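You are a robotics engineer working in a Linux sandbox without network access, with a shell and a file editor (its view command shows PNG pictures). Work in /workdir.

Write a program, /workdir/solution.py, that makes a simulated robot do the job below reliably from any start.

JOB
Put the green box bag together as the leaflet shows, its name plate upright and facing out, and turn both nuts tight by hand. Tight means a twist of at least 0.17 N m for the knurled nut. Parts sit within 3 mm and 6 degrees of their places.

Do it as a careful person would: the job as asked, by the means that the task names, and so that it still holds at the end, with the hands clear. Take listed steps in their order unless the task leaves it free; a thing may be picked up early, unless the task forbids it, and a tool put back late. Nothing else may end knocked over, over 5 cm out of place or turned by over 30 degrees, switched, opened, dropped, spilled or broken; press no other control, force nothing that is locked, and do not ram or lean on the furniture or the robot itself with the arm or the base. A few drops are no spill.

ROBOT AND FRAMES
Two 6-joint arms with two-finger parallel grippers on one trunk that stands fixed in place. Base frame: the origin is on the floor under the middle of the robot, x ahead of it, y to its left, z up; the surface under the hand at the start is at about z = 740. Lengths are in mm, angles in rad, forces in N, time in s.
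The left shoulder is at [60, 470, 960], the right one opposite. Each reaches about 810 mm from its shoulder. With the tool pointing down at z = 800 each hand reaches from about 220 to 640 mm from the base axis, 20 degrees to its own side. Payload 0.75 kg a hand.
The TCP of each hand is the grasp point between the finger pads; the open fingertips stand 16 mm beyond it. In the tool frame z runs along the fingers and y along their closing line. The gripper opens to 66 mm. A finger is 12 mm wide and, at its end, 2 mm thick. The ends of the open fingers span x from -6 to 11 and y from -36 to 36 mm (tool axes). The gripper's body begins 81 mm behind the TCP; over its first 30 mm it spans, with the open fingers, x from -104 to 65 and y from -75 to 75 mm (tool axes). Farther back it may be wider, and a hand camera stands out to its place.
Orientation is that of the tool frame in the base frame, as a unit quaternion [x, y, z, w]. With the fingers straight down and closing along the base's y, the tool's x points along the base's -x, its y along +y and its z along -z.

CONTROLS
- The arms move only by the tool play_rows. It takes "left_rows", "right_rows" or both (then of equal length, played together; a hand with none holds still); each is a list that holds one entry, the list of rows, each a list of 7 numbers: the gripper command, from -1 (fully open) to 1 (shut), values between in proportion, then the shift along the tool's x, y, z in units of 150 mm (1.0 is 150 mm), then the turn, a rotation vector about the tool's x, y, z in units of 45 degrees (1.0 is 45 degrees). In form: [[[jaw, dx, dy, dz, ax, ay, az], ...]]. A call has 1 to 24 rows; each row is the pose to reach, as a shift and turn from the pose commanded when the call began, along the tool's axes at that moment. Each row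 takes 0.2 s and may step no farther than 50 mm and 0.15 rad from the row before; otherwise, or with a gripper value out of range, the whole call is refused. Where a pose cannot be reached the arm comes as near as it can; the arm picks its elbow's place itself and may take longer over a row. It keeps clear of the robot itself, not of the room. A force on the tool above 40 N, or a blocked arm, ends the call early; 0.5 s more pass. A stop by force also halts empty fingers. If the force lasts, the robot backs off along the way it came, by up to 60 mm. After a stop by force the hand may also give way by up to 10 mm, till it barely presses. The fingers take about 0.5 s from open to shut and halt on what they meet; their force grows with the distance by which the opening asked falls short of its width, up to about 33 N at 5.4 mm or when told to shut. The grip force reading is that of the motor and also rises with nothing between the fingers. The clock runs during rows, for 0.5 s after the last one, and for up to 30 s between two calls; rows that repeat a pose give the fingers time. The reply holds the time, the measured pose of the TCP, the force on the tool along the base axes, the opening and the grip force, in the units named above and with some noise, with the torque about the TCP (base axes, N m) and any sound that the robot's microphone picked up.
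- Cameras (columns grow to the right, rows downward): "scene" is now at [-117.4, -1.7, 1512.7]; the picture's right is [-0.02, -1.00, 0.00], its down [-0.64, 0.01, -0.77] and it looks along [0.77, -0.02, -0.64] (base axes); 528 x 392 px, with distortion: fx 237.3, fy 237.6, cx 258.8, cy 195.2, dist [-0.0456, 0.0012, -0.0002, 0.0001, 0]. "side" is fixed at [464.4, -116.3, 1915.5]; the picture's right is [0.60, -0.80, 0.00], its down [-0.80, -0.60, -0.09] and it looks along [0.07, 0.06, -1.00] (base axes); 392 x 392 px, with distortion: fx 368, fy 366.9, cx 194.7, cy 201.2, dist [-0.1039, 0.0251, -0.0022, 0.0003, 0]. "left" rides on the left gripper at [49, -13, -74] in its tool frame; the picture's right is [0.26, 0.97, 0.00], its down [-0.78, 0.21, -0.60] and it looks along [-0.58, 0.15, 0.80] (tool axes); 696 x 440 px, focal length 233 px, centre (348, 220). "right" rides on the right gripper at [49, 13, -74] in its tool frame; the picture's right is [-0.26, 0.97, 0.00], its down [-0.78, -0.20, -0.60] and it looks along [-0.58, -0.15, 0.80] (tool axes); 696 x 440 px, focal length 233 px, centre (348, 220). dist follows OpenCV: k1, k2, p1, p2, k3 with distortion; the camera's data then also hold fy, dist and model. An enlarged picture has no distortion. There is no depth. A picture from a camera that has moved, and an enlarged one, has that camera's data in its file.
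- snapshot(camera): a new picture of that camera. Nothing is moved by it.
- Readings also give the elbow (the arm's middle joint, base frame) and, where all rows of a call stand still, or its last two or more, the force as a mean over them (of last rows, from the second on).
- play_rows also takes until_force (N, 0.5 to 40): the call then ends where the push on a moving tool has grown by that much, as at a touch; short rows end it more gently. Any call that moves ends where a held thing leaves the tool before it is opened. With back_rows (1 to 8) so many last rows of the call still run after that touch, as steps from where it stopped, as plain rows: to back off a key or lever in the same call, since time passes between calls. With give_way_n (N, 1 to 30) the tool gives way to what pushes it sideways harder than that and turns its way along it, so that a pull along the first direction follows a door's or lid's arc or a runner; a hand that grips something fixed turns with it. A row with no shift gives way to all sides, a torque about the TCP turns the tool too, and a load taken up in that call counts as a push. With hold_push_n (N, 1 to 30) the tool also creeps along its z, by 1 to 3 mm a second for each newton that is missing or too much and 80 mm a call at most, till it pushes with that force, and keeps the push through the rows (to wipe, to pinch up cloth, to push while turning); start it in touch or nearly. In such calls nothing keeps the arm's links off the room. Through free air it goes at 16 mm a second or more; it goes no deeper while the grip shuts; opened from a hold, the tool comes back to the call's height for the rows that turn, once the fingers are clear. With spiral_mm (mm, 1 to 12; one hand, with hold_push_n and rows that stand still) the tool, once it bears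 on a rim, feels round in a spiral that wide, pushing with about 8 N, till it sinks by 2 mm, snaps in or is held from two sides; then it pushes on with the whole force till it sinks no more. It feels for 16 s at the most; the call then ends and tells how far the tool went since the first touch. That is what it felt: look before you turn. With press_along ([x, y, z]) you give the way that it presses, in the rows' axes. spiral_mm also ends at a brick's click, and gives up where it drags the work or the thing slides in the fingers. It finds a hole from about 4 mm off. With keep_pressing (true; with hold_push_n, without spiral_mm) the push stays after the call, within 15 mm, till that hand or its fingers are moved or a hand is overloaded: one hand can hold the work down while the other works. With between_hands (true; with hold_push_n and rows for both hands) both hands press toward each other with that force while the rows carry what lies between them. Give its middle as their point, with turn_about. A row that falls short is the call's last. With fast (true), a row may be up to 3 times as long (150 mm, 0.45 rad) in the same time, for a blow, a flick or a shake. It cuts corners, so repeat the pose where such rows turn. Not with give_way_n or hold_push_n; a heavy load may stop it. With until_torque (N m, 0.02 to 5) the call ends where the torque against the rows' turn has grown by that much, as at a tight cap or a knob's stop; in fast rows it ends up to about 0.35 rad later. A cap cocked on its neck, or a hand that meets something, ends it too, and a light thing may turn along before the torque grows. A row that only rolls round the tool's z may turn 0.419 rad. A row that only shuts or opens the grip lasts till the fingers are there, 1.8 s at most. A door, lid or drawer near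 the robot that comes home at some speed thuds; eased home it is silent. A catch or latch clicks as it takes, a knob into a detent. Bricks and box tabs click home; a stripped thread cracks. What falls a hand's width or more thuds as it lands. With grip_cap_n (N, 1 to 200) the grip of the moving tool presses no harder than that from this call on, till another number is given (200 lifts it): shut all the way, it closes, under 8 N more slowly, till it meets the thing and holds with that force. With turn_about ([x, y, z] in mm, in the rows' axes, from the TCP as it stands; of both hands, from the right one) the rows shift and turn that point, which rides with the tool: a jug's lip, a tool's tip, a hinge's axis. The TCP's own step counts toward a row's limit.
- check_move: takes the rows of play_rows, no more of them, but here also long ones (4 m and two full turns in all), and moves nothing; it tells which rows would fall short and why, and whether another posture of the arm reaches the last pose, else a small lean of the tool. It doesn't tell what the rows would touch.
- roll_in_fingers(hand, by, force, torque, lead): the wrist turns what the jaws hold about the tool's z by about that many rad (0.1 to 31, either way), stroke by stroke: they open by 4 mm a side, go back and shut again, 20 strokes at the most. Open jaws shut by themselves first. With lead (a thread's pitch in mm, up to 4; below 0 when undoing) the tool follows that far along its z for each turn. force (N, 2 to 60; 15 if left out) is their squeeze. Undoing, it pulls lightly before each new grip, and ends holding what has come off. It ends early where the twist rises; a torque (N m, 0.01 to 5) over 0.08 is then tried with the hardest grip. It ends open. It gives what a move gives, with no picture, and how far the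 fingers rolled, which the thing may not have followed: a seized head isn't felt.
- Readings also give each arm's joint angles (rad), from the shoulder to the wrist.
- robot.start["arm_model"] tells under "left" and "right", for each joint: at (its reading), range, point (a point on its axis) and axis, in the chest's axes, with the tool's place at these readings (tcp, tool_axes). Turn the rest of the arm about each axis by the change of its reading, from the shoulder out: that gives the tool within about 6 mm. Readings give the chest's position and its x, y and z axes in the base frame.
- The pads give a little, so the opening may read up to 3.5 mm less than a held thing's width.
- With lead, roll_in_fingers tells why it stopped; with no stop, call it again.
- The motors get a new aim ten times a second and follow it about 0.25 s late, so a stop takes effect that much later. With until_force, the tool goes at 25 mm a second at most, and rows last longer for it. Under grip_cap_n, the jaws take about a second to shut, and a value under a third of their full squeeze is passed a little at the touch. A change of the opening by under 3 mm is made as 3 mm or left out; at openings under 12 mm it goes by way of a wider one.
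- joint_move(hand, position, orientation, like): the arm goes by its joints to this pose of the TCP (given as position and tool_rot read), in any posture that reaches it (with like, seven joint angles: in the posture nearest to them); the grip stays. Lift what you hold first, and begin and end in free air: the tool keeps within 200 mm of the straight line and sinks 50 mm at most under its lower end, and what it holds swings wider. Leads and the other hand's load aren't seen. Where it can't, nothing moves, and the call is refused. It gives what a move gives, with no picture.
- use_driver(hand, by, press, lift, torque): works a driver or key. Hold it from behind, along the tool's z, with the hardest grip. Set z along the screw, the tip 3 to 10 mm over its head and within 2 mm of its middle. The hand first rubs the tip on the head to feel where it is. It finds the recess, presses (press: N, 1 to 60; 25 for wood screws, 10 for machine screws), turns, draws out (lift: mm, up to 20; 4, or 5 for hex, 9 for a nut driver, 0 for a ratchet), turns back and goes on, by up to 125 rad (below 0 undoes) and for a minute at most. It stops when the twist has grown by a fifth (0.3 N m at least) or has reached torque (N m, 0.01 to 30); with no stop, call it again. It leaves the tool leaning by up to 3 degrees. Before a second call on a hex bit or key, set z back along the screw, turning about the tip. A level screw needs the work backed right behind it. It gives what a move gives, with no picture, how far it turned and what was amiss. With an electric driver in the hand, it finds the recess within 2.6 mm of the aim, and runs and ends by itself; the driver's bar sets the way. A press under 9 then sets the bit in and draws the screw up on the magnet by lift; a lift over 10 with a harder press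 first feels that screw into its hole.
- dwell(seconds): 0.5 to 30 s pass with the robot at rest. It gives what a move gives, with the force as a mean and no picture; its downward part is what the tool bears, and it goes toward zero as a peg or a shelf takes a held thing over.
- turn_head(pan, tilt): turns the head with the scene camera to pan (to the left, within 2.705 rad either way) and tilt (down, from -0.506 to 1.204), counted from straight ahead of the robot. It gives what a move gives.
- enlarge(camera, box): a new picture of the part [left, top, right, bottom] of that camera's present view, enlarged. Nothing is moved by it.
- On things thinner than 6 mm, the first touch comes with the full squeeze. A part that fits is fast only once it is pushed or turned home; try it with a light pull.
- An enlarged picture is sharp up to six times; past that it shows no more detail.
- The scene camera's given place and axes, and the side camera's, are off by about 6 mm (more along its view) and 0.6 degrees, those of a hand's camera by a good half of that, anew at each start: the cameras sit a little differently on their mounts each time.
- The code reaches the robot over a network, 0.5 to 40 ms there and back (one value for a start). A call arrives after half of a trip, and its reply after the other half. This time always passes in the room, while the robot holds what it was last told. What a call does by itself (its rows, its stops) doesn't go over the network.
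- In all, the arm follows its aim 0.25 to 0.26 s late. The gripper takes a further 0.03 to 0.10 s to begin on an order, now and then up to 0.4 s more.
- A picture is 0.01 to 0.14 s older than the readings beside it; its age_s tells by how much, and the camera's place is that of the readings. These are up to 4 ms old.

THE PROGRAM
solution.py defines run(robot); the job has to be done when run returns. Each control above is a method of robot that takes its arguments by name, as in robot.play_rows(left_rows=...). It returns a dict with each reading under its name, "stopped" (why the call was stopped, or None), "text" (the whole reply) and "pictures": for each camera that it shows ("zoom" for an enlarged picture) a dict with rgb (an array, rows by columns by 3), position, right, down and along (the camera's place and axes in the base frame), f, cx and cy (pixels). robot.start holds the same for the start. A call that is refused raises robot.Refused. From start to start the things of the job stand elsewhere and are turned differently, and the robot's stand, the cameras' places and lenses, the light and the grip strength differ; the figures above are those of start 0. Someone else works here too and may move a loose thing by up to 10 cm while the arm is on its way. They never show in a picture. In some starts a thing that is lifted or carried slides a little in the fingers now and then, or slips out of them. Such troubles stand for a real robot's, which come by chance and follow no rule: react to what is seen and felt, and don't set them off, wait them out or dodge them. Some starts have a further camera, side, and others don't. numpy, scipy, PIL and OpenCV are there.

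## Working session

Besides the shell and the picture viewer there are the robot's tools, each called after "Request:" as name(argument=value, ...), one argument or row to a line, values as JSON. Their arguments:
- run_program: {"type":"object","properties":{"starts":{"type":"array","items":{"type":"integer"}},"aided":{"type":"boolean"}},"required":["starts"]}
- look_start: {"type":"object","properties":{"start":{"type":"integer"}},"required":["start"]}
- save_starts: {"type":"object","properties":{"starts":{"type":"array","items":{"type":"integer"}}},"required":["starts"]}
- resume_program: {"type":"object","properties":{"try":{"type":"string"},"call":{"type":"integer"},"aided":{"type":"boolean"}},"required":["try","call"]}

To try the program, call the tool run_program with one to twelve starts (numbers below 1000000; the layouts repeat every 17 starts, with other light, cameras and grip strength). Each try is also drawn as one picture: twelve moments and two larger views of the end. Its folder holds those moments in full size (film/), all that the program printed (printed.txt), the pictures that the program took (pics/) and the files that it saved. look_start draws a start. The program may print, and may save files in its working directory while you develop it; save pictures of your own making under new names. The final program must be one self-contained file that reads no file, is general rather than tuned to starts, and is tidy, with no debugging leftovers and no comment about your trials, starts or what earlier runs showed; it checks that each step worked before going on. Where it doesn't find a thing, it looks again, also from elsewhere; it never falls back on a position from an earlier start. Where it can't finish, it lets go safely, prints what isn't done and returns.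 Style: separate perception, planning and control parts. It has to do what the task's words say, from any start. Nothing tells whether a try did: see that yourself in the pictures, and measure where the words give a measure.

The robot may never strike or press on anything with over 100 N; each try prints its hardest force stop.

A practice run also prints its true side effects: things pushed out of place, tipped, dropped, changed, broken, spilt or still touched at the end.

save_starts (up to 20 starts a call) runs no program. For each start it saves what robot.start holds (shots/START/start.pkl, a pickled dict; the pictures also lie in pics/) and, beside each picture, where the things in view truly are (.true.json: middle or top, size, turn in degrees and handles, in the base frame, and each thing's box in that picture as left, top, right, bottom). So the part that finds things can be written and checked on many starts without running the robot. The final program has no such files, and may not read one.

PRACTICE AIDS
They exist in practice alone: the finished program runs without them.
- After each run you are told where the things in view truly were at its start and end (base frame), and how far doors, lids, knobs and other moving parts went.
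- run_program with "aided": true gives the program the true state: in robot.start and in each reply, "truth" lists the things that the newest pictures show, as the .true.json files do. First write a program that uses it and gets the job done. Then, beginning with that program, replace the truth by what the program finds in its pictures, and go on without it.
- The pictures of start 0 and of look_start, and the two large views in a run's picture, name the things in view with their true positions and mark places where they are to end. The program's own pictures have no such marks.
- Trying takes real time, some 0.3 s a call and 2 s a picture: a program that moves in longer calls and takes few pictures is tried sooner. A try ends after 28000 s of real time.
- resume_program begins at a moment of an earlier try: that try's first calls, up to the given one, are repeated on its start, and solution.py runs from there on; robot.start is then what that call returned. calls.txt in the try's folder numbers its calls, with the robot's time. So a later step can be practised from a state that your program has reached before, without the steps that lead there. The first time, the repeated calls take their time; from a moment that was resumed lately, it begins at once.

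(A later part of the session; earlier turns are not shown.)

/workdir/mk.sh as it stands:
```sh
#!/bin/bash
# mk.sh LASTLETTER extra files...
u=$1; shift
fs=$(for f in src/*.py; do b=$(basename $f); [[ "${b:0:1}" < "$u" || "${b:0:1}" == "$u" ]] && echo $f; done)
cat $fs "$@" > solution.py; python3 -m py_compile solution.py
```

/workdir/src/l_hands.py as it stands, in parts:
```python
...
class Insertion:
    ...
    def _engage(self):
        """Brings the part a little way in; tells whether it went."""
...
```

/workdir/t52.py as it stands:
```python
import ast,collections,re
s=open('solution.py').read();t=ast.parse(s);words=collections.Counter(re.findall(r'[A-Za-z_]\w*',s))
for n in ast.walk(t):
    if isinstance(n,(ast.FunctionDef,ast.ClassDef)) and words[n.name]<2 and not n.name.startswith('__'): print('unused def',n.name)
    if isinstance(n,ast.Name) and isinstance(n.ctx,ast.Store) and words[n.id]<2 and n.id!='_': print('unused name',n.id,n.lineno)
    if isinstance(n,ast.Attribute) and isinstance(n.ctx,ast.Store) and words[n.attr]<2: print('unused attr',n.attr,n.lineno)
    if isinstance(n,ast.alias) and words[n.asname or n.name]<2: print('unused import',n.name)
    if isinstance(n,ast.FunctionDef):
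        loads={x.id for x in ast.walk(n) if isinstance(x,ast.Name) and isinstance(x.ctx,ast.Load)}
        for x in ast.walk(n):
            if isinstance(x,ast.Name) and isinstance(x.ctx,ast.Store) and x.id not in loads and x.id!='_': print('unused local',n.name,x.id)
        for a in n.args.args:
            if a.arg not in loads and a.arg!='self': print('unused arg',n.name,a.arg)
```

Request:
run_program(
  starts=[800,801,802,803,804,805,806,807,808,809,810,811],
)

```text
start 800: the program ran to its end; ended at 1566 s after 874 calls; force stops 0; side effects: none; picture: runs/069_start800/film.png
truly, at the start (base frame, mm): bag lining middle [583.0, 114.0, 788.0], turned -83.0 degrees; divider middle [475.0, 372.0, 791.0], turned -100.0 degrees; divider middle [462.0, 305.0, 791.0], turned -100.0 degrees; mirror panel middle [449.0, 234.0, 790.0], turned -100.0 degrees; name plate middle [437.0, 167.0, 762.0], turned -100.0 degrees; bag rim middle [448.0, -338.0, 757.0], turned -90.0 degrees; bag handle middle [596.0, -385.0, 776.0], turned -54.0 degrees; leather washer middle [280.0, -220.0, 744.0], turned -94.0 degrees; leather washer middle [655.0, -176.0, 744.0], turned -83.0 degrees; knurled nut middle [329.0, 106.0, 751.0], turned -43.0 degrees; knurled nut middle [254.0, 134.0, 751.0], turned 4.0 degrees; box bag middle [466.0, -50.0, 807.0], turned -90.0 degrees; panel holder middle [456.0, 272.0, 752.0], turned -100.0 degrees; rim rest middle [448.0, -338.0, 747.0], turned -90.0 degrees
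truly, at the end (base frame, mm): bag lining middle [267.0, 0.0, 797.0], turned -93.0 degrees; divider middle [269.0, 34.0, 798.0], turned -3.0 degrees; divider middle [265.0, -34.0, 798.0], turned -3.0 degrees; mirror panel middle [267.0, -1.0, 797.0], turned -93.0 degrees; name plate middle [230.0, 2.0, 825.0], turned -93.0 degrees; bag rim middle [268.0, 0.0, 847.0], turned -93.0 degrees; bag handle middle [267.0, 0.0, 886.0], turned -93.0 degrees; leather washer middle [262.0, -95.0, 860.0], turned -2.0 degrees; leather washer middle [273.0, 95.0, 860.0], turned -85.0 degrees; knurled nut middle [263.0, -95.0, 876.0], turned -128.0 degrees; knurled nut middle [273.0, 95.0, 876.0], turned -125.0 degrees
Setback: the left hand doesn't see the nut 1
Done: the bag is put together, and both nuts are tight

start 801: the program ran to its end; ended at 1657 s after 986 calls; force stops 0; side effects: none; picture: runs/069_start801/film.png
truly, at the start (base frame, mm): bag lining middle [588.0, 159.0, 788.0], turned 85.0 degrees; divider middle [457.0, 359.0, 791.0], turned -93.0 degrees; divider middle [454.0, 291.0, 791.0], turned -93.0 degrees; mirror panel middle [451.0, 219.0, 790.0], turned -93.0 degrees; name plate middle [448.0, 151.0, 762.0], turned -93.0 degrees; bag rim middle [414.0, -318.0, 757.0], turned -67.0 degrees; bag handle middle [654.0, -138.0, 776.0], turned 94.0 degrees; leather washer middle [533.0, -350.0, 744.0], turned -54.0 degrees; leather washer middle [620.0, -328.0, 744.0], turned 160.0 degrees; knurled nut middle [383.0, -4.0, 751.0], turned -18.0 degrees; knurled nut middle [343.0, 99.0, 751.0], turned -4.0 degrees; box bag middle [466.0, -50.0, 807.0], turned -90.0 degrees; panel holder middle [453.0, 257.0, 752.0], turned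 -93.0 degrees; rim rest middle [414.0, -318.0, 747.0], turned -67.0 degrees
truly, at the end (base frame, mm): bag lining middle [244.0, -2.0, 797.0], turned 88.0 degrees; divider middle [246.0, 33.0, 798.0], turned -2.0 degrees; divider middle [242.0, -36.0, 798.0], turned -2.0 degrees; mirror panel middle [244.0, -1.0, 797.0], turned -92.0 degrees; name plate middle [206.0, -1.0, 826.0], turned -92.0 degrees; bag rim middle [245.0, -2.0, 847.0], turned 88.0 degrees; bag handle middle [244.0, -2.0, 886.0], turned 88.0 degrees; leather washer middle [240.0, -97.0, 860.0], turned 126.0 degrees; leather washer middle [248.0, 93.0, 860.0], turned -167.0 degrees; knurled nut middle [248.0, 93.0, 876.0], turned -133.0 degrees; knurled nut middle [240.0, -97.0, 876.0], turned -107.0 degrees
Done: the bag is put together, and both nuts are tight

start 802: the program ran to its end; ended at 1650 s after 966 calls; force stops 0; side effects: none; picture: runs/069_start802/film.png
truly, at the start (base frame, mm): bag lining middle [599.0, 172.0, 788.0], turned 144.0 degrees; divider middle [393.0, 278.0, 791.0], turned -83.0 degrees; divider middle [401.0, 211.0, 791.0], turned -83.0 degrees; mirror panel middle [410.0, 140.0, 790.0], turned -83.0 degrees; name plate middle [419.0, 72.0, 762.0], turned -83.0 degrees; bag rim middle [416.0, -352.0, 757.0], turned -104.0 degrees; bag handle middle [563.0, -286.0, 776.0], turned -86.0 degrees; leather washer middle [622.0, -232.0, 744.0], turned 41.0 degrees; leather washer middle [319.0, -195.0, 744.0], turned 73.0 degrees; knurled nut middle [263.0, -13.0, 751.0], turned 49.0 degrees; knurled nut middle [317.0, 200.0, 751.0], turned 123.0 degrees; box bag middle [466.0, -100.0, 807.0], turned -90.0 degrees; rim rest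 middle [416.0, -352.0, 747.0], turned -104.0 degrees; panel holder middle [406.0, 177.0, 752.0], turned -83.0 degrees
truly, at the end (base frame, mm): bag lining middle [254.0, -5.0, 797.0], turned 86.0 degrees; divider middle [257.0, 29.0, 798.0], turned -4.0 degrees; divider middle [251.0, -39.0, 798.0], turned -4.0 degrees; mirror panel middle [254.0, -5.0, 797.0], turned -95.0 degrees; name plate middle [216.0, -2.0, 826.0], turned -94.0 degrees; bag rim middle [254.0, -4.0, 847.0], turned 86.0 degrees; bag handle middle [254.0, -5.0, 886.0], turned -95.0 degrees; leather washer middle [247.0, -99.0, 860.0], turned -140.0 degrees; leather washer middle [261.0, 90.0, 860.0], turned -53.0 degrees; knurled nut middle [261.0, 90.0, 876.0], turned 30.0 degrees; knurled nut middle [247.0, -99.0, 876.0], turned -156.0 degrees
Done: the bag is put together, and both nuts are tight

start 803: the program ran to its end; ended at 1681 s after 900 calls; force stops 0; side effects: none; picture: runs/069_start803/film.png
truly, at the start (base frame, mm): bag lining middle [594.0, 210.0, 788.0], turned 16.0 degrees; divider middle [466.0, 395.0, 791.0], turned -98.0 degrees; divider middle [457.0, 328.0, 791.0], turned -98.0 degrees; mirror panel middle [447.0, 256.0, 790.0], turned -98.0 degrees; name plate middle [437.0, 189.0, 762.0], turned -98.0 degrees; bag rim middle [566.0, -291.0, 757.0], turned -75.0 degrees; bag handle middle [701.0, -202.0, 776.0], turned 84.0 degrees; leather washer middle [565.0, 55.0, 744.0], turned -76.0 degrees; leather washer middle [548.0, -98.0, 744.0], turned 128.0 degrees; knurled nut middle [261.0, 43.0, 751.0], turned 165.0 degrees; knurled nut middle [263.0, 231.0, 751.0], turned 172.0 degrees; box bag middle [466.0, 0.0, 807.0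], turned -90.0 degrees; rim rest middle [566.0, -291.0, 747.0], turned -75.0 degrees; panel holder middle [452.0, 294.0, 752.0], turned -98.0 degrees
truly, at the end (base frame, mm): bag lining middle [252.0, 3.0, 797.0], turned -91.0 degrees; divider middle [253.0, 38.0, 798.0], turned -1.0 degrees; divider middle [251.0, -30.0, 798.0], turned -1.0 degrees; mirror panel middle [253.0, 4.0, 797.0], turned -92.0 degrees; name plate middle [215.0, 5.0, 825.0], turned -91.0 degrees; bag rim middle [252.0, 5.0, 847.0], turned -91.0 degrees; bag handle middle [252.0, 4.0, 887.0], turned 89.0 degrees; leather washer middle [255.0, 99.0, 860.0], turned -108.0 degrees; leather washer middle [250.0, -91.0, 860.0], turned -177.0 degrees; knurled nut middle [255.0, 99.0, 876.0], turned -150.0 degrees; knurled nut middle [251.0, -91.0, 876.0], turned 88.0 degrees
Setback: the right arm was stopped: stopped in row 6 (right hand): the held thing left the tool; the commanded pose is now the measured one
Done: the bag is put together, and both nuts are tight

start 804: the program ran to its end; ended at 2491 s after 1258 calls; force stops 0; side effects: none; picture: runs/069_start804/film.png
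truly, at the start (base frame, mm): bag lining middle [608.0, 251.0, 788.0], turned 93.0 degrees; divider middle [469.0, 488.0, 791.0], turned -82.0 degrees; divider middle [478.0, 421.0, 791.0], turned -82.0 degrees; mirror panel middle [488.0, 350.0, 790.0], turned -82.0 degrees; name plate middle [497.0, 282.0, 762.0], turned -82.0 degrees; bag rim middle [485.0, -254.0, 757.0], turned -107.0 degrees; bag handle middle [618.0, -158.0, 776.0], turned -79.0 degrees; leather washer middle [685.0, -225.0, 744.0], turned -77.0 degrees; leather washer middle [557.0, -4.0, 744.0], turned -163.0 degrees; knurled nut middle [481.0, 215.0, 751.0], turned 162.0 degrees; knurled nut middle [328.0, 241.0, 751.0], turned -159.0 degrees; box bag middle [466.0, 50.0, 807.0], turned -90.0 degrees; panel holder middle [483.0, 387.0, 752.0], turned -82.0 degrees; rim rest middle [485.0, -254.0, 747.0], turned -107.0 degrees
truly, at the end (base frame, mm): bag lining middle [256.0, 10.0, 797.0], turned -93.0 degrees; divider middle [258.0, 43.0, 798.0], turned -3.0 degrees; divider middle [254.0, -25.0, 798.0], turned 177.0 degrees; mirror panel middle [256.0, 9.0, 797.0], turned -93.0 degrees; name plate middle [218.0, 11.0, 826.0], turned -93.0 degrees; bag rim middle [256.0, 11.0, 847.0], turned 87.0 degrees; bag handle middle [256.0, 9.0, 886.0], turned 87.0 degrees; leather washer middle [252.0, -85.0, 860.0], turned 0.0 degrees; leather washer middle [261.0, 105.0, 860.0], turned 140.0 degrees; knurled nut middle [252.0, -85.0, 876.0], turned 145.0 degrees; knurled nut middle [260.0, 105.0, 876.0], turned 80.0 degrees
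Setback: the left arm was stopped: stopped in row 19 (left hand): the held thing left the tool; the commanded pose is now the measured one
Setback: the left arm was stopped: stopped in row 23 (left hand): the held thing left the tool; the commanded pose is now the measured one
Setback: the right arm was stopped: stopped in row 8 (right hand): the held thing left the tool; the commanded pose is now the measured one
Setback: the right arm was stopped: stopped in row 9 (right hand): the held thing left the tool; the commanded pose is now the measured one
Setback: the right arm was stopped: stopped in row 9 (right hand): the held thing left the tool; the commanded pose is now the measured one
Setback: the right arm was stopped: stopped in row 6 (right hand): the held thing left the tool; the commanded pose is now the measured one
Done: the bag is put together, and both nuts are tight

start 805: the program ran to its end; ended at 1616 s after 892 calls; force stops 0; side effects: none; picture: runs/069_start805/film.png
truly, at the start (base frame, mm): bag lining middle [600.0, 43.0, 788.0], turned -101.0 degrees; divider middle [550.0, 381.0, 791.0], turned -101.0 degrees; divider middle [537.0, 314.0, 791.0], turned -101.0 degrees; mirror panel middle [524.0, 243.0, 790.0], turned -101.0 degrees; name plate middle [512.0, 176.0, 762.0], turned -101.0 degrees; bag rim middle [526.0, -354.0, 757.0], turned -86.0 degrees; bag handle middle [286.0, -89.0, 776.0], turned -87.0 degrees; leather washer middle [642.0, -166.0, 744.0], turned 48.0 degrees; leather washer middle [379.0, -247.0, 744.0], turned 67.0 degrees; knurled nut middle [380.0, -74.0, 751.0], turned 72.0 degrees; knurled nut middle [365.0, 197.0, 751.0], turned -173.0 degrees; box bag middle [466.0, -50.0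, 807.0], turned -90.0 degrees; panel holder middle [531.0, 281.0, 752.0], turned -101.0 degrees
truly, at the end (base frame, mm): bag lining middle [258.0, 8.0, 797.0], turned -93.0 degrees; divider middle [261.0, 42.0, 798.0], turned -3.0 degrees; divider middle [257.0, -27.0, 798.0], turned -3.0 degrees; mirror panel middle [259.0, 7.0, 797.0], turned -93.0 degrees; name plate middle [220.0, 10.0, 825.0], turned -93.0 degrees; bag rim middle [258.0, 9.0, 847.0], turned -93.0 degrees; bag handle middle [258.0, 8.0, 886.0], turned -93.0 degrees; leather washer middle [263.0, 103.0, 860.0], turned -70.0 degrees; leather washer middle [253.0, -87.0, 860.0], turned -121.0 degrees; knurled nut middle [253.0, -87.0, 876.0], turned -105.0 degrees; knurled nut middle [264.0, 103.0, 876.0], turned -134.0 degrees
Setback: the left hand doesn't see the washer 1
Done: the bag is put together, and both nuts are tight

start 806: the program ran to its end; ended at 1853 s after 1034 calls; force stops 0; side effects: none; picture: runs/069_start806/film.png
truly, at the start (base frame, mm): bag lining middle [291.0, 301.0, 788.0], turned 169.0 degrees; divider middle [571.0, 272.0, 791.0], turned -99.0 degrees; divider middle [560.0, 205.0, 791.0], turned -99.0 degrees; mirror panel middle [549.0, 134.0, 790.0], turned -99.0 degrees; name plate middle [539.0, 67.0, 762.0], turned -99.0 degrees; bag rim middle [373.0, -364.0, 757.0], turned -88.0 degrees; bag handle middle [684.0, -414.0, 776.0], turned 132.0 degrees; leather washer middle [646.0, -161.0, 744.0], turned 144.0 degrees; leather washer middle [544.0, -190.0, 744.0], turned -69.0 degrees; knurled nut middle [331.0, -49.0, 751.0], turned 102.0 degrees; knurled nut middle [445.0, 186.0, 751.0], turned 162.0 degrees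; box bag middle [466.0, -100.0, 807.0], turned -90.0 degrees; panel holder middle [555.0, 171.0, 752.0], turned -99.0 degrees; rim rest middle [373.0, -364.0, 747.0], turned -88.0 degrees
truly, at the end (base frame, mm): bag lining middle [265.0, 4.0, 796.0], turned 88.0 degrees; divider middle [266.0, 39.0, 798.0], turned -2.0 degrees; divider middle [264.0, -30.0, 798.0], turned -1.0 degrees; mirror panel middle [265.0, 4.0, 797.0], turned 88.0 degrees; name plate middle [228.0, 5.0, 825.0], turned -92.0 degrees; bag rim middle [266.0, 5.0, 847.0], turned -91.0 degrees; bag handle middle [265.0, 4.0, 886.0], turned -92.0 degrees; leather washer middle [269.0, 99.0, 860.0], turned 141.0 degrees; leather washer middle [262.0, -91.0, 860.0], turned 21.0 degrees; knurled nut middle [268.0, 99.0, 875.0], turned 124.0 degrees; knurled nut middle [263.0, -91.0, 876.0], turned 40.0 degrees; rim rest middle [373.0, -364.0, 747.0], turned -88.0 degrees
Done: the bag is put together, and both nuts are tight

start 807: the program ran to its end; ended at 1629 s after 950 calls; force stops 0; side effects: none; picture: runs/069_start807/film.png
truly, at the start (base frame, mm): bag lining middle [666.0, 189.0, 788.0], turned 89.0 degrees; divider middle [475.0, 242.0, 791.0], turned -90.0 degrees; divider middle [475.0, 174.0, 791.0], turned -90.0 degrees; mirror panel middle [475.0, 102.0, 790.0], turned -90.0 degrees; name plate middle [475.0, 34.0, 762.0], turned -90.0 degrees; bag rim middle [468.0, -419.0, 757.0], turned -64.0 degrees; bag handle middle [610.0, -420.0, 776.0], turned 89.0 degrees; leather washer middle [379.0, -188.0, 744.0], turned -98.0 degrees; leather washer middle [231.0, -283.0, 744.0], turned -81.0 degrees; knurled nut middle [421.0, 9.0,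 751.0], turned 5.0 degrees; knurled nut middle [353.0, 19.0, 751.0], turned -105.0 degrees; box bag middle [466.0, -150.0, 807.0], turned -90.0 degrees; panel holder middle [475.0, 140.0, 752.0], turned -90.0 degrees; rim rest middle [468.0, -419.0, 747.0], turned -64.0 degrees
truly, at the end (base frame, mm): bag lining middle [268.0, 18.0, 797.0], turned -91.0 degrees; divider middle [269.0, 51.0, 798.0], turned -1.0 degrees; divider middle [267.0, -17.0, 798.0], turned -1.0 degrees; mirror panel middle [268.0, 17.0, 797.0], turned -91.0 degrees; name plate middle [230.0, 18.0, 826.0], turned -92.0 degrees; bag rim middle [268.0, 18.0, 847.0], turned -92.0 degrees; bag handle middle [268.0, 18.0, 886.0], turned 88.0 degrees; leather washer middle [270.0, 113.0, 860.0], turned -129.0 degrees; leather washer middle [266.0, -77.0, 860.0], turned 176.0 degrees; knurled nut middle [266.0, -78.0, 876.0], turned 98.0 degrees; knurled nut middle [271.0, 112.0, 876.0], turned -122.0 degrees
Setback: the right hand doesn't see the washer 2
Done: the bag is put together, and both nuts are tight

start 808: the program ran to its end; ended at 1855 s after 1096 calls; force stops 0; side effects: none; picture: runs/069_start808/film.png
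truly, at the start (base frame, mm): bag lining middle [583.0, 89.0, 788.0], turned 88.0 degrees; divider middle [485.0, 336.0, 791.0], turned -86.0 degrees; divider middle [490.0, 268.0, 791.0], turned -86.0 degrees; mirror panel middle [495.0, 196.0, 790.0], turned -86.0 degrees; name plate middle [500.0, 128.0, 762.0], turned -86.0 degrees; bag rim middle [410.0, -346.0, 757.0], turned -98.0 degrees; bag handle middle [644.0, -423.0, 776.0], turned -163.0 degrees; leather washer middle [633.0, -89.0, 744.0], turned -86.0 degrees; leather washer middle [390.0, -173.0, 744.0], turned 104.0 degrees; knurled nut middle [333.0, 175.0, 751.0], turned 145.0 degrees; knurled nut middle [419.0, 167.0, 751.0], turned 116.0 degrees; box bag middle [466.0, -100.0, 807.0], turned -90.0 degrees; rim rest middle [410.0, -346.0, 747.0], turned -98.0 degrees; panel holder middle [492.0, 234.0, 752.0], turned -86.0 degrees
truly, at the end (base frame, mm): bag lining middle [264.0, 0.0, 796.0], turned 84.0 degrees; divider middle [268.0, 34.0, 798.0], turned -6.0 degrees; divider middle [261.0, -34.0, 798.0], turned -6.0 degrees; mirror panel middle [265.0, 0.0, 797.0], turned -96.0 degrees; name plate middle [226.0, 4.0, 825.0], turned -96.0 degrees; bag rim middle [264.0, 1.0, 847.0], turned -96.0 degrees; bag handle middle [263.0, 0.0, 886.0], turned -96.0 degrees; leather washer middle [273.0, 95.0, 860.0], turned -119.0 degrees; leather washer middle [254.0, -94.0, 860.0], turned -73.0 degrees; knurled nut middle [255.0, -94.0, 876.0], turned 100.0 degrees; knurled nut middle [274.0, 95.0, 876.0], turned 160.0 degrees
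Setback: the plate isn't held the way that was planned
Done: the bag is put together, and both nuts are tight

start 809: the program ran to its end; ended at 1756 s after 1018 calls; force stops 0; side effects: none; picture: runs/069_start809/film.png
truly, at the start (base frame, mm): bag lining middle [644.0, 156.0, 788.0], turned -78.0 degrees; divider middle [536.0, 371.0, 791.0], turned -104.0 degrees; divider middle [519.0, 306.0, 791.0], turned -104.0 degrees; mirror panel middle [501.0, 236.0, 790.0], turned -104.0 degrees; name plate middle [484.0, 170.0, 762.0], turned -104.0 degrees; bag rim middle [518.0, -327.0, 757.0], turned -98.0 degrees; bag handle middle [679.0, -149.0, 776.0], turned -104.0 degrees; leather washer middle [319.0, -112.0, 744.0], turned -81.0 degrees; leather washer middle [390.0, -217.0, 744.0], turned 101.0 degrees; knurled nut middle [397.0, 160.0, 751.0], turned -116.0 degrees; knurled nut middle [281.0, 201.0, 751.0], turned 102.0 degrees; box bag middle [516.0, -50.0, 807.0], turned -90.0 degrees; rim rest middle [518.0, -327.0, 747.0], turned -98.0 degrees; panel holder middle [511.0, 273.0, 752.0], turned -104.0 degrees
truly, at the end (base frame, mm): bag lining middle [250.0, -9.0, 797.0], turned -95.0 degrees; divider middle [253.0, 25.0, 798.0], turned -4.0 degrees; divider middle [247.0, -43.0, 798.0], turned -5.0 degrees; mirror panel middle [251.0, -9.0, 797.0], turned -95.0 degrees; name plate middle [212.0, -6.0, 826.0], turned -94.0 degrees; bag rim middle [250.0, -8.0, 847.0], turned -94.0 degrees; bag handle middle [249.0, -9.0, 886.0], turned 86.0 degrees; leather washer middle [257.0, 86.0, 860.0], turned 101.0 degrees; leather washer middle [243.0, -103.0, 860.0], turned -77.0 degrees; knurled nut middle [242.0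, -103.0, 876.0], turned 23.0 degrees; knurled nut middle [257.0, 86.0, 876.0], turned -80.0 degrees
Setback: the left hand doesn't see the washer 1
Done: the bag is put together, and both nuts are tight

start 810: the program ran to its end; ended at 1555 s after 865 calls; force stops 0; side effects: none; picture: runs/069_start810/film.png
truly, at the start (base frame, mm): bag lining middle [684.0, 226.0, 788.0], turned -148.0 degrees; divider middle [513.0, 377.0, 791.0], turned -82.0 degrees; divider middle [522.0, 309.0, 791.0], turned -82.0 degrees; mirror panel middle [531.0, 238.0, 790.0], turned -82.0 degrees; name plate middle [540.0, 170.0, 762.0], turned -82.0 degrees; bag rim middle [540.0, -338.0, 757.0], turned -96.0 degrees; bag handle middle [710.0, -345.0, 776.0], turned -108.0 degrees; leather washer middle [655.0, -116.0, 744.0], turned 101.0 degrees; leather washer middle [288.0, -291.0, 744.0], turned -151.0 degrees; knurled nut middle [332.0, 84.0, 751.0], turned 61.0 degrees; knurled nut middle [324.0, 281.0, 751.0], turned 122.0 degrees; panel holder middle [527.0, 276.0, 752.0], turned -82.0 degrees; box bag middle [516.0, -50.0, 807.0], turned -90.0 degrees
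truly, at the end (base frame, mm): bag lining middle [268.0, -2.0, 797.0], turned 89.0 degrees; divider middle [269.0, 32.0, 798.0], turned -2.0 degrees; divider middle [267.0, -37.0, 798.0], turned -1.0 degrees; mirror panel middle [267.0, -3.0, 797.0], turned -92.0 degrees; name plate middle [230.0, 0.0, 826.0], turned -91.0 degrees; bag rim middle [268.0, -1.0, 847.0], turned 89.0 degrees; bag handle middle [268.0, -1.0, 887.0], turned 89.0 degrees; leather washer middle [270.0, 94.0, 860.0], turned 98.0 degrees; leather washer middle [266.0, -96.0, 860.0], turned -69.0 degrees; knurled nut middle [266.0, -97.0, 876.0], turned 22.0 degrees; knurled nut middle [270.0, 93.0, 876.0], turned 109.0 degrees
Done: the bag is put together, and both nuts are tight

start 811: the program ran to its end; ended at 1847 s after 1036 calls; force stops 0; side effects: none; picture: runs/069_start811/film.png
truly, at the start (base frame, mm): bag lining middle [593.0, 220.0, 788.0], turned 95.0 degrees; divider middle [442.0, 419.0, 791.0], turned -75.0 degrees; divider middle [459.0, 353.0, 791.0], turned -75.0 degrees; mirror panel middle [478.0, 283.0, 790.0], turned -75.0 degrees; name plate middle [495.0, 218.0, 762.0], turned -75.0 degrees; bag rim middle [459.0, -259.0, 757.0], turned -72.0 degrees; bag handle middle [641.0, -137.0, 776.0], turned -86.0 degrees; leather washer middle [294.0, -25.0, 744.0], turned -69.0 degrees; leather washer middle [621.0, 94.0, 744.0], turned -77.0 degrees; knurled nut middle [376.0, 138.0, 751.0], turned -100.0 degrees; knurled nut middle [374.0, 199.0, 751.0], turned -119.0 degrees; box bag middle [466.0, 50.0, 807.0], turned -90.0 degrees; panel holder middle [468.0, 320.0, 752.0], turned -75.0 degrees; rim rest middle [459.0, -259.0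, 747.0], turned -72.0 degrees
truly, at the end (base frame, mm): bag lining middle [274.0, 16.0, 797.0], turned -93.0 degrees; divider middle [276.0, 50.0, 798.0], turned -3.0 degrees; divider middle [272.0, -18.0, 798.0], turned -3.0 degrees; mirror panel middle [274.0, 16.0, 797.0], turned -93.0 degrees; name plate middle [235.0, 18.0, 825.0], turned -93.0 degrees; bag rim middle [274.0, 17.0, 847.0], turned -92.0 degrees; bag handle middle [273.0, 16.0, 886.0], turned -93.0 degrees; leather washer middle [269.0, -78.0, 860.0], turned 112.0 degrees; leather washer middle [278.0, 111.0, 860.0], turned -135.0 degrees; knurled nut middle [269.0, -78.0, 876.0], turned 95.0 degrees; knurled nut middle [278.0, 112.0, 875.0], turned -126.0 degrees
Setback: the left hand doesn't see the washer 1
Setback: no hand gets at the washer 2
Done: the bag is put together, and both nuts are tight
```

```bash
cd /workdir; cp -r src old/src_069; cat t38.py; python3 t38.py 069; for r in runs/069_*; do echo $r $(grep -B0 '_turn_firmly\|== tighten' $r/log.txt | awk '/_turn_firmly/{l=$NF;n++} /== tighten/{printf "%s(n=%d) ", l, n; n=0}'); done
```

```text
# sheet of name plates from the scene zooms of clean runs: python3 t38.py RUN
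from dev import *
load_src(globals(),'h')
ims=[]
for d in sorted(glob.glob(f'runs/{sys.argv[1]}_*')):
    fs=sorted(glob.glob(d+'/pics/*_zoom.json'),key=lambda f:int(os.path.basename(f).split('_')[0]))
    best=None
    for f in fs[::-1]:
        j=json.load(open(f))
        if j['position'][2]>1400 and j['f']>900:
            im=np.array(Image.open(f[:-5]+'.png').convert('RGB'))
            if (im.astype(int).sum(2)<110)[:im.shape[0]*2//3].mean()<0.25: best=f,im;break
    if not best: print(d,'none');continue
    f,im=best;h,w=im.shape[:2]
    im=cv2.resize(im[int(h*.42):int(h*.92),int(w*.27):int(w*.73)],None,fx=1.7,fy=1.7,interpolation=cv2.INTER_CUBIC)
    cv2.putText(im,d[-3:]+' '+os.path.basename(f)[:4],(4,14),0,.5,(255,255,0),1);ims.append(im)
sheet(ims,cols=4 if len(ims)>9 else 3)
runs/069_start800 35(n=3) 34(n=2)
runs/069_start801 34(n=5) 36(n=4)
runs/069_start802 47(n=5) 47(n=4)
runs/069_start803 36(n=3) 39(n=1)
runs/069_start804 37(n=3) 35(n=2)
runs/069_start805 34(n=3) 34(n=1)
runs/069_start806 36(n=4) 36(n=5)
runs/069_start807 43(n=3) 36(n=4)
runs/069_start808 35(n=3) 35(n=9)
runs/069_start809 41(n=4) 43(n=6)
runs/069_start810 47(n=3) 36(n=1)
runs/069_start811 12(n=6) 38(n=1)
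```

View /workdir/pics/m.png

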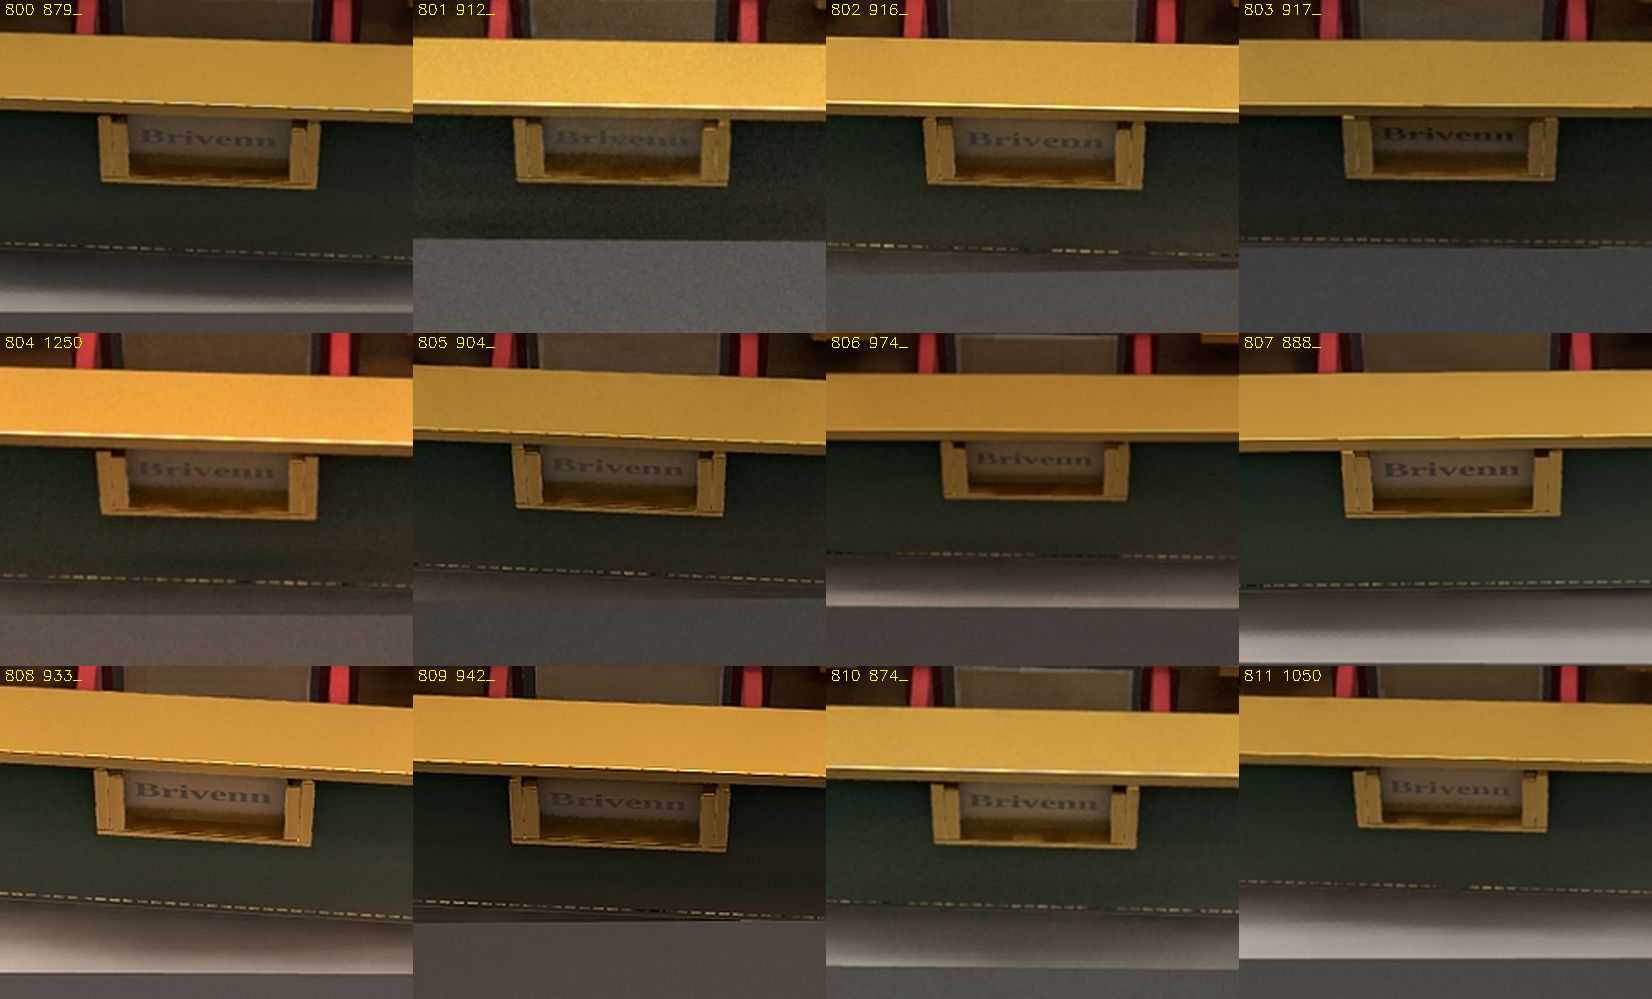

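```bash
cd /workdir; grep '_turn_firmly\|== tighten\|_take_anew' runs/069_start811/log.txt | tail -18 | cut -c1-220; echo; grep -v '^   m' runs/069_start811/log.txt | grep -n -B8 -A22 "no hand gets" | cut -c1-220
```

```text
 _take_anew c810-815 0s nut 2.9 in hand [ 0.01  0.45 16.25] gap 22.6 bag [267.64  11.62] -91.6
 _take_anew c817-822 0s nut 2.0 in hand [-0.58  1.12 15.91] gap 22.6 bag [267.49  10.47] -91.8
 _take_anew c852-862 1s nut 1.1 in hand [ 3.68 -0.38 20.88] gap 23.9 bag [267.05  11.23] -92.7
 _turn_firmly c852-881 1s in hand [ 2.07 -3.18 20.59] gap 24.0 0 6 -1 1 1 -1 6 5 0 3 0 1 4 0 3 6 7 4 11
 _take_anew c881-892 1s nut 1.2 in hand [ 5.13  0.59 19.48] gap 22.4 bag [264.84  11.7 ] -92.0
 _turn_firmly c881-912 1s in hand [ 2.79 -4.98 18.75] gap 22.4 0 12 13 10 7 9 9 9 9 10 14 7 14 9 11 13 10 10 10 9
 _take_anew c912-920 1s nut 1.2 in hand [ 4.66 -0.08 20.47] gap 23.9 bag [261.51  12.99] -91.4
 _turn_firmly c912-939 1s in hand [ 4.21 -3.08 19.51] gap 23.8 0 6 3 5 9 13 7 12 11 14 9 18 9 24 25 25 20 16 12
 _take_anew c939-943 0s nut 1.1 in hand [ 3.31  1.51 19.81] gap 23.9 bag [259.73  14.11] -91.0
 _turn_firmly c939-948 0s in hand [ 4.11  1.83 19.79] gap 23.9 0 24 21 27 15
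 _take_anew c948-952 0s nut 1.1 in hand [ 3.99 -0.33 19.28] gap 23.8 bag [260.23  14.04] -91.6
 _turn_firmly c948-958 0s in hand [ 4.62  0.45 18.77] gap 23.8 0 30 28 24 22 14
 _take_anew c958-962 0s nut 1.1 in hand [ 4.14  0.01 18.27] gap 23.8 bag [260.61  14.09] -91.8
 _turn_firmly c958-968 0s in hand [ 5.13  0.06 18.1 ] gap 23.8 0 23 30 22 20 12
== tighten c831-982 5s ('nut 1',) t=3292 clock 1750.2 [ 0.26 -0.07  1.09 -0.11 -0.08  0.  ]
 _take_anew c1003-1011 0s nut 0.6 in hand [ 4.59  0.78 20.69] gap 23.8 bag [261.94  14.45] -92.1
 _turn_firmly c1003-1022 1s in hand [ 7.83  1.48 19.13] gap 23.2 0 15 13 8 11 14 24 26 30 32 38
== tighten c982-1036 2s ('nut 2',) t=3473 clock 1846.7 [ 0.01 -0.4   0.59  0.06 -0.21  0.  ]

123- _engage c487-496 1s True height 10.3
124- _sinks_to c496-497 0s True [1.29 1.81] Fz 2.7
125- height_in_bag c503-504 0s washer 1 -0.0
126-== fit c461-504 6s ('washer 1',) t=1117 clock 893.7 [ 0.49  0.02 -0.02  0.16  0.01  0.  ]
127- review_table c504-507 1s ho83 re62 wa65 nu98 nu97 le55 unknown []
128- push c507-507 0s washer 2 None None 
129- settle c512-514 0s True miss [0.61 0.25] sag [ 1. 17. 11. -2. -4.  0.]
130- move_by c517-519 0s [  2.77 140.04   2.11] [263.25 139.06 936.02] F [1.9, -5.3, 0.2]
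131:Setback: no hand gets at the washer 2
132- review_table c527-530 1s ho83 re63 nu30 nu97 le55 unknown ['washer 2']
133- height_in_bag c530-531 0s washer 2 None
134- likely_spots c544-544 2s washer 2 near [206. -93. 740.] [[208.0, -93.0, 744.0]]
135- identify c557-557 2s washer 2 True [208. -94. 740.] tilt 0 yaw 0 unread {'divider 1', 'divider 2'} m2.01 e0.92 t0 | m2.01 e0.91 t0 | m1.98 e0.91 t180
136- review_table c557-560 1s ho83 re62 wa59 nu30 nu96 le55 unknown []
137- relay c560-560 0s washer 2 picks 33 right lean 25 pinch [0.  0.  6.5] w25 cost 1.8 goal [ 505. -245.  740.] tilt 0 yaw 150
138- settle c565-567 0s True miss [0.75 0.24] sag [ 1. 18.  6. -3. -4. -1.]
139- take c560-572 0s washer 2 right lean 25 gap 22.2 off [ 0.54  0.03 -1.73 -0.34  0.15  0.16]
140- settle c575-576 0s True miss [1.37 0.07] sag [-0. 20. 10. -0. -3. -1.]
141- set_down c572-581 2s right F [2.8, 1.3, -2.5]
142- review_table c584-587 1s ho83 re63 wa98 nu30 nu97 le55 unknown []
143- settle c592-594 0s True miss [0.58 1.28] sag [ 0. 15.  5. -2. -0. -0.]
144- move_by c597-599 0s [   0.9  -129.46    1.73] [266.96  13.21 929.18] F [-2.4, 6.8, 1.8]
145- review_table c605-608 1s ho83 re63 wa98 nu97 nu96 le56 unknown []
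146-== bring_bag c557-608 9s () t=1372 clock 1101.8 
147- settle c613-617 0s True miss [0.17 0.48] sag [ 2. 18.  8. -3. -1.  2.]
148- take c608-622 0s washer 2 right lean 0 gap 22.2 off [-0.04 -0.02 -0.73 -0.02  0.55  0.01]
149-== _seating c622-622 0s right lean 0 pinch [0.  0.  6.5] w25 cost 0.5 goal [0. 0. 0. slip 0.7 0.5
150- settle c625-626 0s True miss [0.18 0.49] sag [ 1. 18.  5. -4. -1.  2.]
151- _sinks_to c628-629 0s True [1.85 2.23] Fz 1.3
152- _engage c625-631 1s True height 7.6
153- _sinks_to c631-632 0s True [0.61 1.13] Fz 1.3
```

```bash
cd /workdir; grep -n -B32 -A30 "isn't held the way" runs/069_start808/log.txt | cut -c1-200; echo; for r in runs/069_*; do echo $r engage-fail $(grep -c "_engage.*False" $r/log.txt) stops $(grep -c STOP.*limit $r/log.txt) sounds $(grep -c SOUND $r/log.txt); done
```

```text
305-   m230 c295 scene f1564 mirror 0.96 0.9 0.3 0.6 -0.5 0.6 0.5
306- height_in_bag c294-295 0s mirror 0.6
307-== fit c242-295 7s ('mirror',) t=720 clock 550.5 [ 0.93  0.28  0.6  -0.48  0.65  0.48]
308-   m231 c298 scene f1638 bag 0.95 0.0 0.0 -0.0 -0.0 0.0 0.0
309- review_table c295-298 2s ho65 re35 pl31 ri83 ha93 wa100 wa100 nu93 nu88 le56 unknown []
310-   m232 c302 left f734 plate 0.91 -0.6 -0.6 -0.1 -0.5 0.2 0.6
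311- settle c303-310 0s True miss [0.57 0.27] sag [ 2. 18. 10. -7. -2.  4.]
312-   m233 c311 left f679 plate 0.91 -0.2 -0.0 -0.0 -0.1 -0.0 0.1
313-   m234 c315 left f545 plate 0.88 -1.1 -0.1 0.4 -0.4 0.1 0.2
314- take c298-315 0s plate left lean 5 gap 2.9 off [ 1.96 -0.09 -1.15  0.38  0.4  -0.27]
315-== _seating c315-315 0s left lean 5 pinch [ 0.  0. 27.] w3.5 cost 2.1 goal [0. 0. 0. slip 2.1 0.6
316-   m235 c317 scene f1760 bag 0.97 0.0 0.0 -0.0 -0.0 0.0 -0.0
317-   m236 c318 left f421 bag 0.95 0.6 0.9 0.7 0.2 -0.0 0.0
318-   m237 c318 left f421 plate 0.81 -0.1 -0.0 -0.0 -0.1 -0.0 -0.1
319- settle c318-321 0s True miss [0.65 0.16] sag [ 0. 22.  5. -1.  6. -0.]
320-   m238 c322 scene f1760 bag 0.97 0.0 0.0 -0.0 -0.0 0.0 0.0
321-   m239 c323 left f454 bag 0.98 -0.0 0.4 -0.3 0.0 0.0 -0.0
322-   m240 c323 left f454 plate 0.76 -0.0 0.0 0.0 0.0 -0.1 0.0
323-   m241 c323 left f454 plate 0.78 0.2 0.5 -0.1 0.7 -0.4 0.1
324-   m242 c323 left f454 plate 0.78 0.3 0.6 -0.3 0.8 -0.4 0.1
325- _sinks_to c323-324 0s True [0.64 0.61] Fz 0.0
326- _sinks_to c324-326 0s True [2.51 1.97] Fz -0.3
327-   m243 c327 scene f1757 bag 0.97 2.3 0.3 -0.0 0.0 -0.0 0.6
328-   m244 c328 left f411 bag 0.81 0.2 0.4 -0.2 0.0 0.0 0.0
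329-   m245 c328 left f411 plate 0.63 0.0 -0.1 0.1 -0.3 0.0 -0.1
330-   m246 c328 left f411 plate 0.64 0.1 -0.1 0.1 -0.4 -0.1 -0.1
331-   m247 c328 left f411 plate 0.63 0.1 -0.1 0.1 -0.4 -0.1 -0.1
332-   m248 c328 left f411 plate 0.62 8.0 -0.0 -1.0 -0.6 -14.6 0.5
333-   m249 c328 left f411 plate 0.55 0.0 0.0 0.0 0.0 0.0 0.0
334-   m250 c328 left f411 plate 0.55 9.2 -0.1 -2.8 0.2 -14.0 1.9
335-   m251 c328 left f411 plate 0.52 0.0 0.0 0.0 0.0 0.0 0.0
336-   m252 c328 left f411 plate 0.73 5.2 0.1 -2.5 1.7 5.6 1.6
337:Setback: the plate isn't held the way that was planned
338-== _seating c331-331 0s NONE slip 8.2 71.5
339- relay c331-331 1s plate picks 1 left lean 5 pinch [ 0.  0. 27.] w3.5 cost 2.9 goal [416. 246. 760.] tilt 80 yaw -97
340-   m253 c336 left f571 plate 0.80 -0.8 0.2 -1.3 0.0 12.3 0.2
341- settle c336-337 0s True miss [1.58 1.1 ] sag [-1. 15.  8. -3. -2.  0.]
342- set_down c331-342 3s left F [-0.5, 0.1, -1.1]
343-   m254 c351 scene f1636 bag 0.94 -0.2 -0.3 -0.0 -0.0 0.0 -0.1
344- review_table c348-351 2s ho45 re35 ri83 ha93 wa100 wa100 nu94 nu89 le56 unknown ['plate']
345-   m255 c352 scene f1564 bag 0.94 -0.0 -0.1 -0.0 -0.0 0.0 -0.0
346-   m256 c352 scene f1564 plate 0.30 0.0 0.0 0.0 0.0 0.0 0.0
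347-   m257 c352 scene f1564 plate 0.32 0.0 0.0 0.0 0.0 0.0 0.0
348- height_in_bag c351-352 0s plate None
349- likely_spots c365-365 2s plate near [416. 245. 758.] [[390.0, 243.0, 743.0]]
350- identify c376-376 3s plate True [392. 228. 741.] tilt 90 yaw -174 unread {'plate', 'divider 2', 'divider 1'} m2.12 e1.00 t90 | m2.12 e1.00 t90 | m2.12 e0.99 t90
351-   m258 c380 left f1202 plate 1.00 0.6 0.6 0.4 0.1 -0.0 -0.0
352- settle c381-384 0s True miss [0.46 0.54] sag [-1. 17.  5. -6.  1.  8.]
353-   m259 c385 left f1053 plate 1.00 -0.1 0.3 0.2 0.1 0.0 -0.0
354-   m260 c389 left f869 plate 0.99 0.3 0.0 -1.1 0.3 -0.6 0.1
355- take c376-389 0s plate left lean 40 gap 48.9 off [ 0.38 -0.33  1.47  0.46 -0.14  0.43]
356-== _seating c389-389 0s left lean 40 pinch [ 0.    2.65 26.  ] w50 cost 2.9 goal [0. slip 1.6 0.6
357-   m261 c392 scene f1762 bag 0.97 -0.0 -0.1 -0.0 -0.0 0.0 -0.0
358-   m262 c392 scene f1762 plate 1.00 0.4 -0.2 -0.1 0.1 0.1 -0.0
359-  READ plate scene camera c 392 [0] True
360-   m263 c393 left f761 bag 0.88 0.1 0.5 -0.3 0.0 -0.0 0.0
361-   m264 c393 left f761 plate 0.72 -0.0 -0.1 -0.1 0.0 -0.0 -0.0
362-   m265 c393 left f761 plate 0.71 -0.1 -0.2 -0.3 0.1 -0.1 -0.0
363-   m266 c393 left f761 plate 0.64 0.1 -1.5 -3.9 -5.3 -0.1 0.0
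364- settle c393-396 0s True miss [0.69 0.18] sag [-0. 24.  8. -5. -1. -1.]
365-   m267 c397 scene f1762 bag 0.96 -0.0 -0.1 0.0 -0.0 0.0 -0.0
366-   m268 c397 scene f1762 plate 1.00 0.1 -0.2 -0.1 -0.0 0.1 -0.0
367-   m269 c398 left f803 bag 0.99 -0.1 0.5 -0.4 0.1 0.0 0.0

runs/069_start800 engage-fail 1 stops 0 sounds 0
runs/069_start801 engage-fail 0 stops 0 sounds 0
runs/069_start802 engage-fail 0 stops 0 sounds 0
runs/069_start803 engage-fail 0 stops 0 sounds 0
runs/069_start804 engage-fail 0 stops 0 sounds 2
runs/069_start805 engage-fail 0 stops 0 sounds 0
runs/069_start806 engage-fail 0 stops 0 sounds 0
runs/069_start807 engage-fail 0 stops 0 sounds 0
runs/069_start808 engage-fail 0 stops 0 sounds 0
runs/069_start809 engage-fail 0 stops 0 sounds 0
runs/069_start810 engage-fail 0 stops 0 sounds 0
runs/069_start811 engage-fail 0 stops 0 sounds 0
```

```bash
cd /workdir; ./mk.sh m; python3 t52.py; awk 'length>120' solution.py; grep -n -i "open(\|pickle\|truth\|debug\|trial\|TODO\|start [0-9]\|run [0-9]" solution.py; grep -n "print(" solution.py; head -40 solution.py; wc -l solution.py; cp solution.py old/solution_final_f.py
```

```text
3302:                print(f"Setback: {setback}")
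3315:            print("Not done: " + ", ".join(step[0] for step in steps))
3317:            print("Done: the bag is put together, and both nuts are tight")
"""Puts the green box bag together as its leaflet shows, and turns both nuts tight.

Models      the shapes of the parts, how they are held and where they sit; the arms and fingers
Perception  finds things by colour, measures them by their edges, and learns the arms' and cameras' errors
Planning    chooses hand, grip and way, by other places on the table where a part has to change hands or be righted
Control     moves the arms in spite of sag and friction, puts parts in by sight, turns the nuts by feel
The job     takes the steps in order, checks each, and tries anew after a setback
"""

from contextlib import contextmanager, suppress
from copy import copy
from functools import lru_cache
from itertools import islice

import cv2
import numpy as np
from scipy.spatial import ConvexHull
from scipy.spatial.transform import Rotation


class Setback(Exception):
    """A look, a plan or a move didn't work out."""


class Bump(Setback):
    """An arm has met something that it didn't expect."""


# =============================================================================
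# Geometry: poses are 4 x 4 matrices, lengths in mm, angles in rad
# =============================================================================

DEG = np.pi / 180
X, Y, UP = np.eye(3)


def turn(vector):
    return cv2.Rodrigues(np.asarray(vector, float))[0]


3321 solution.py
```

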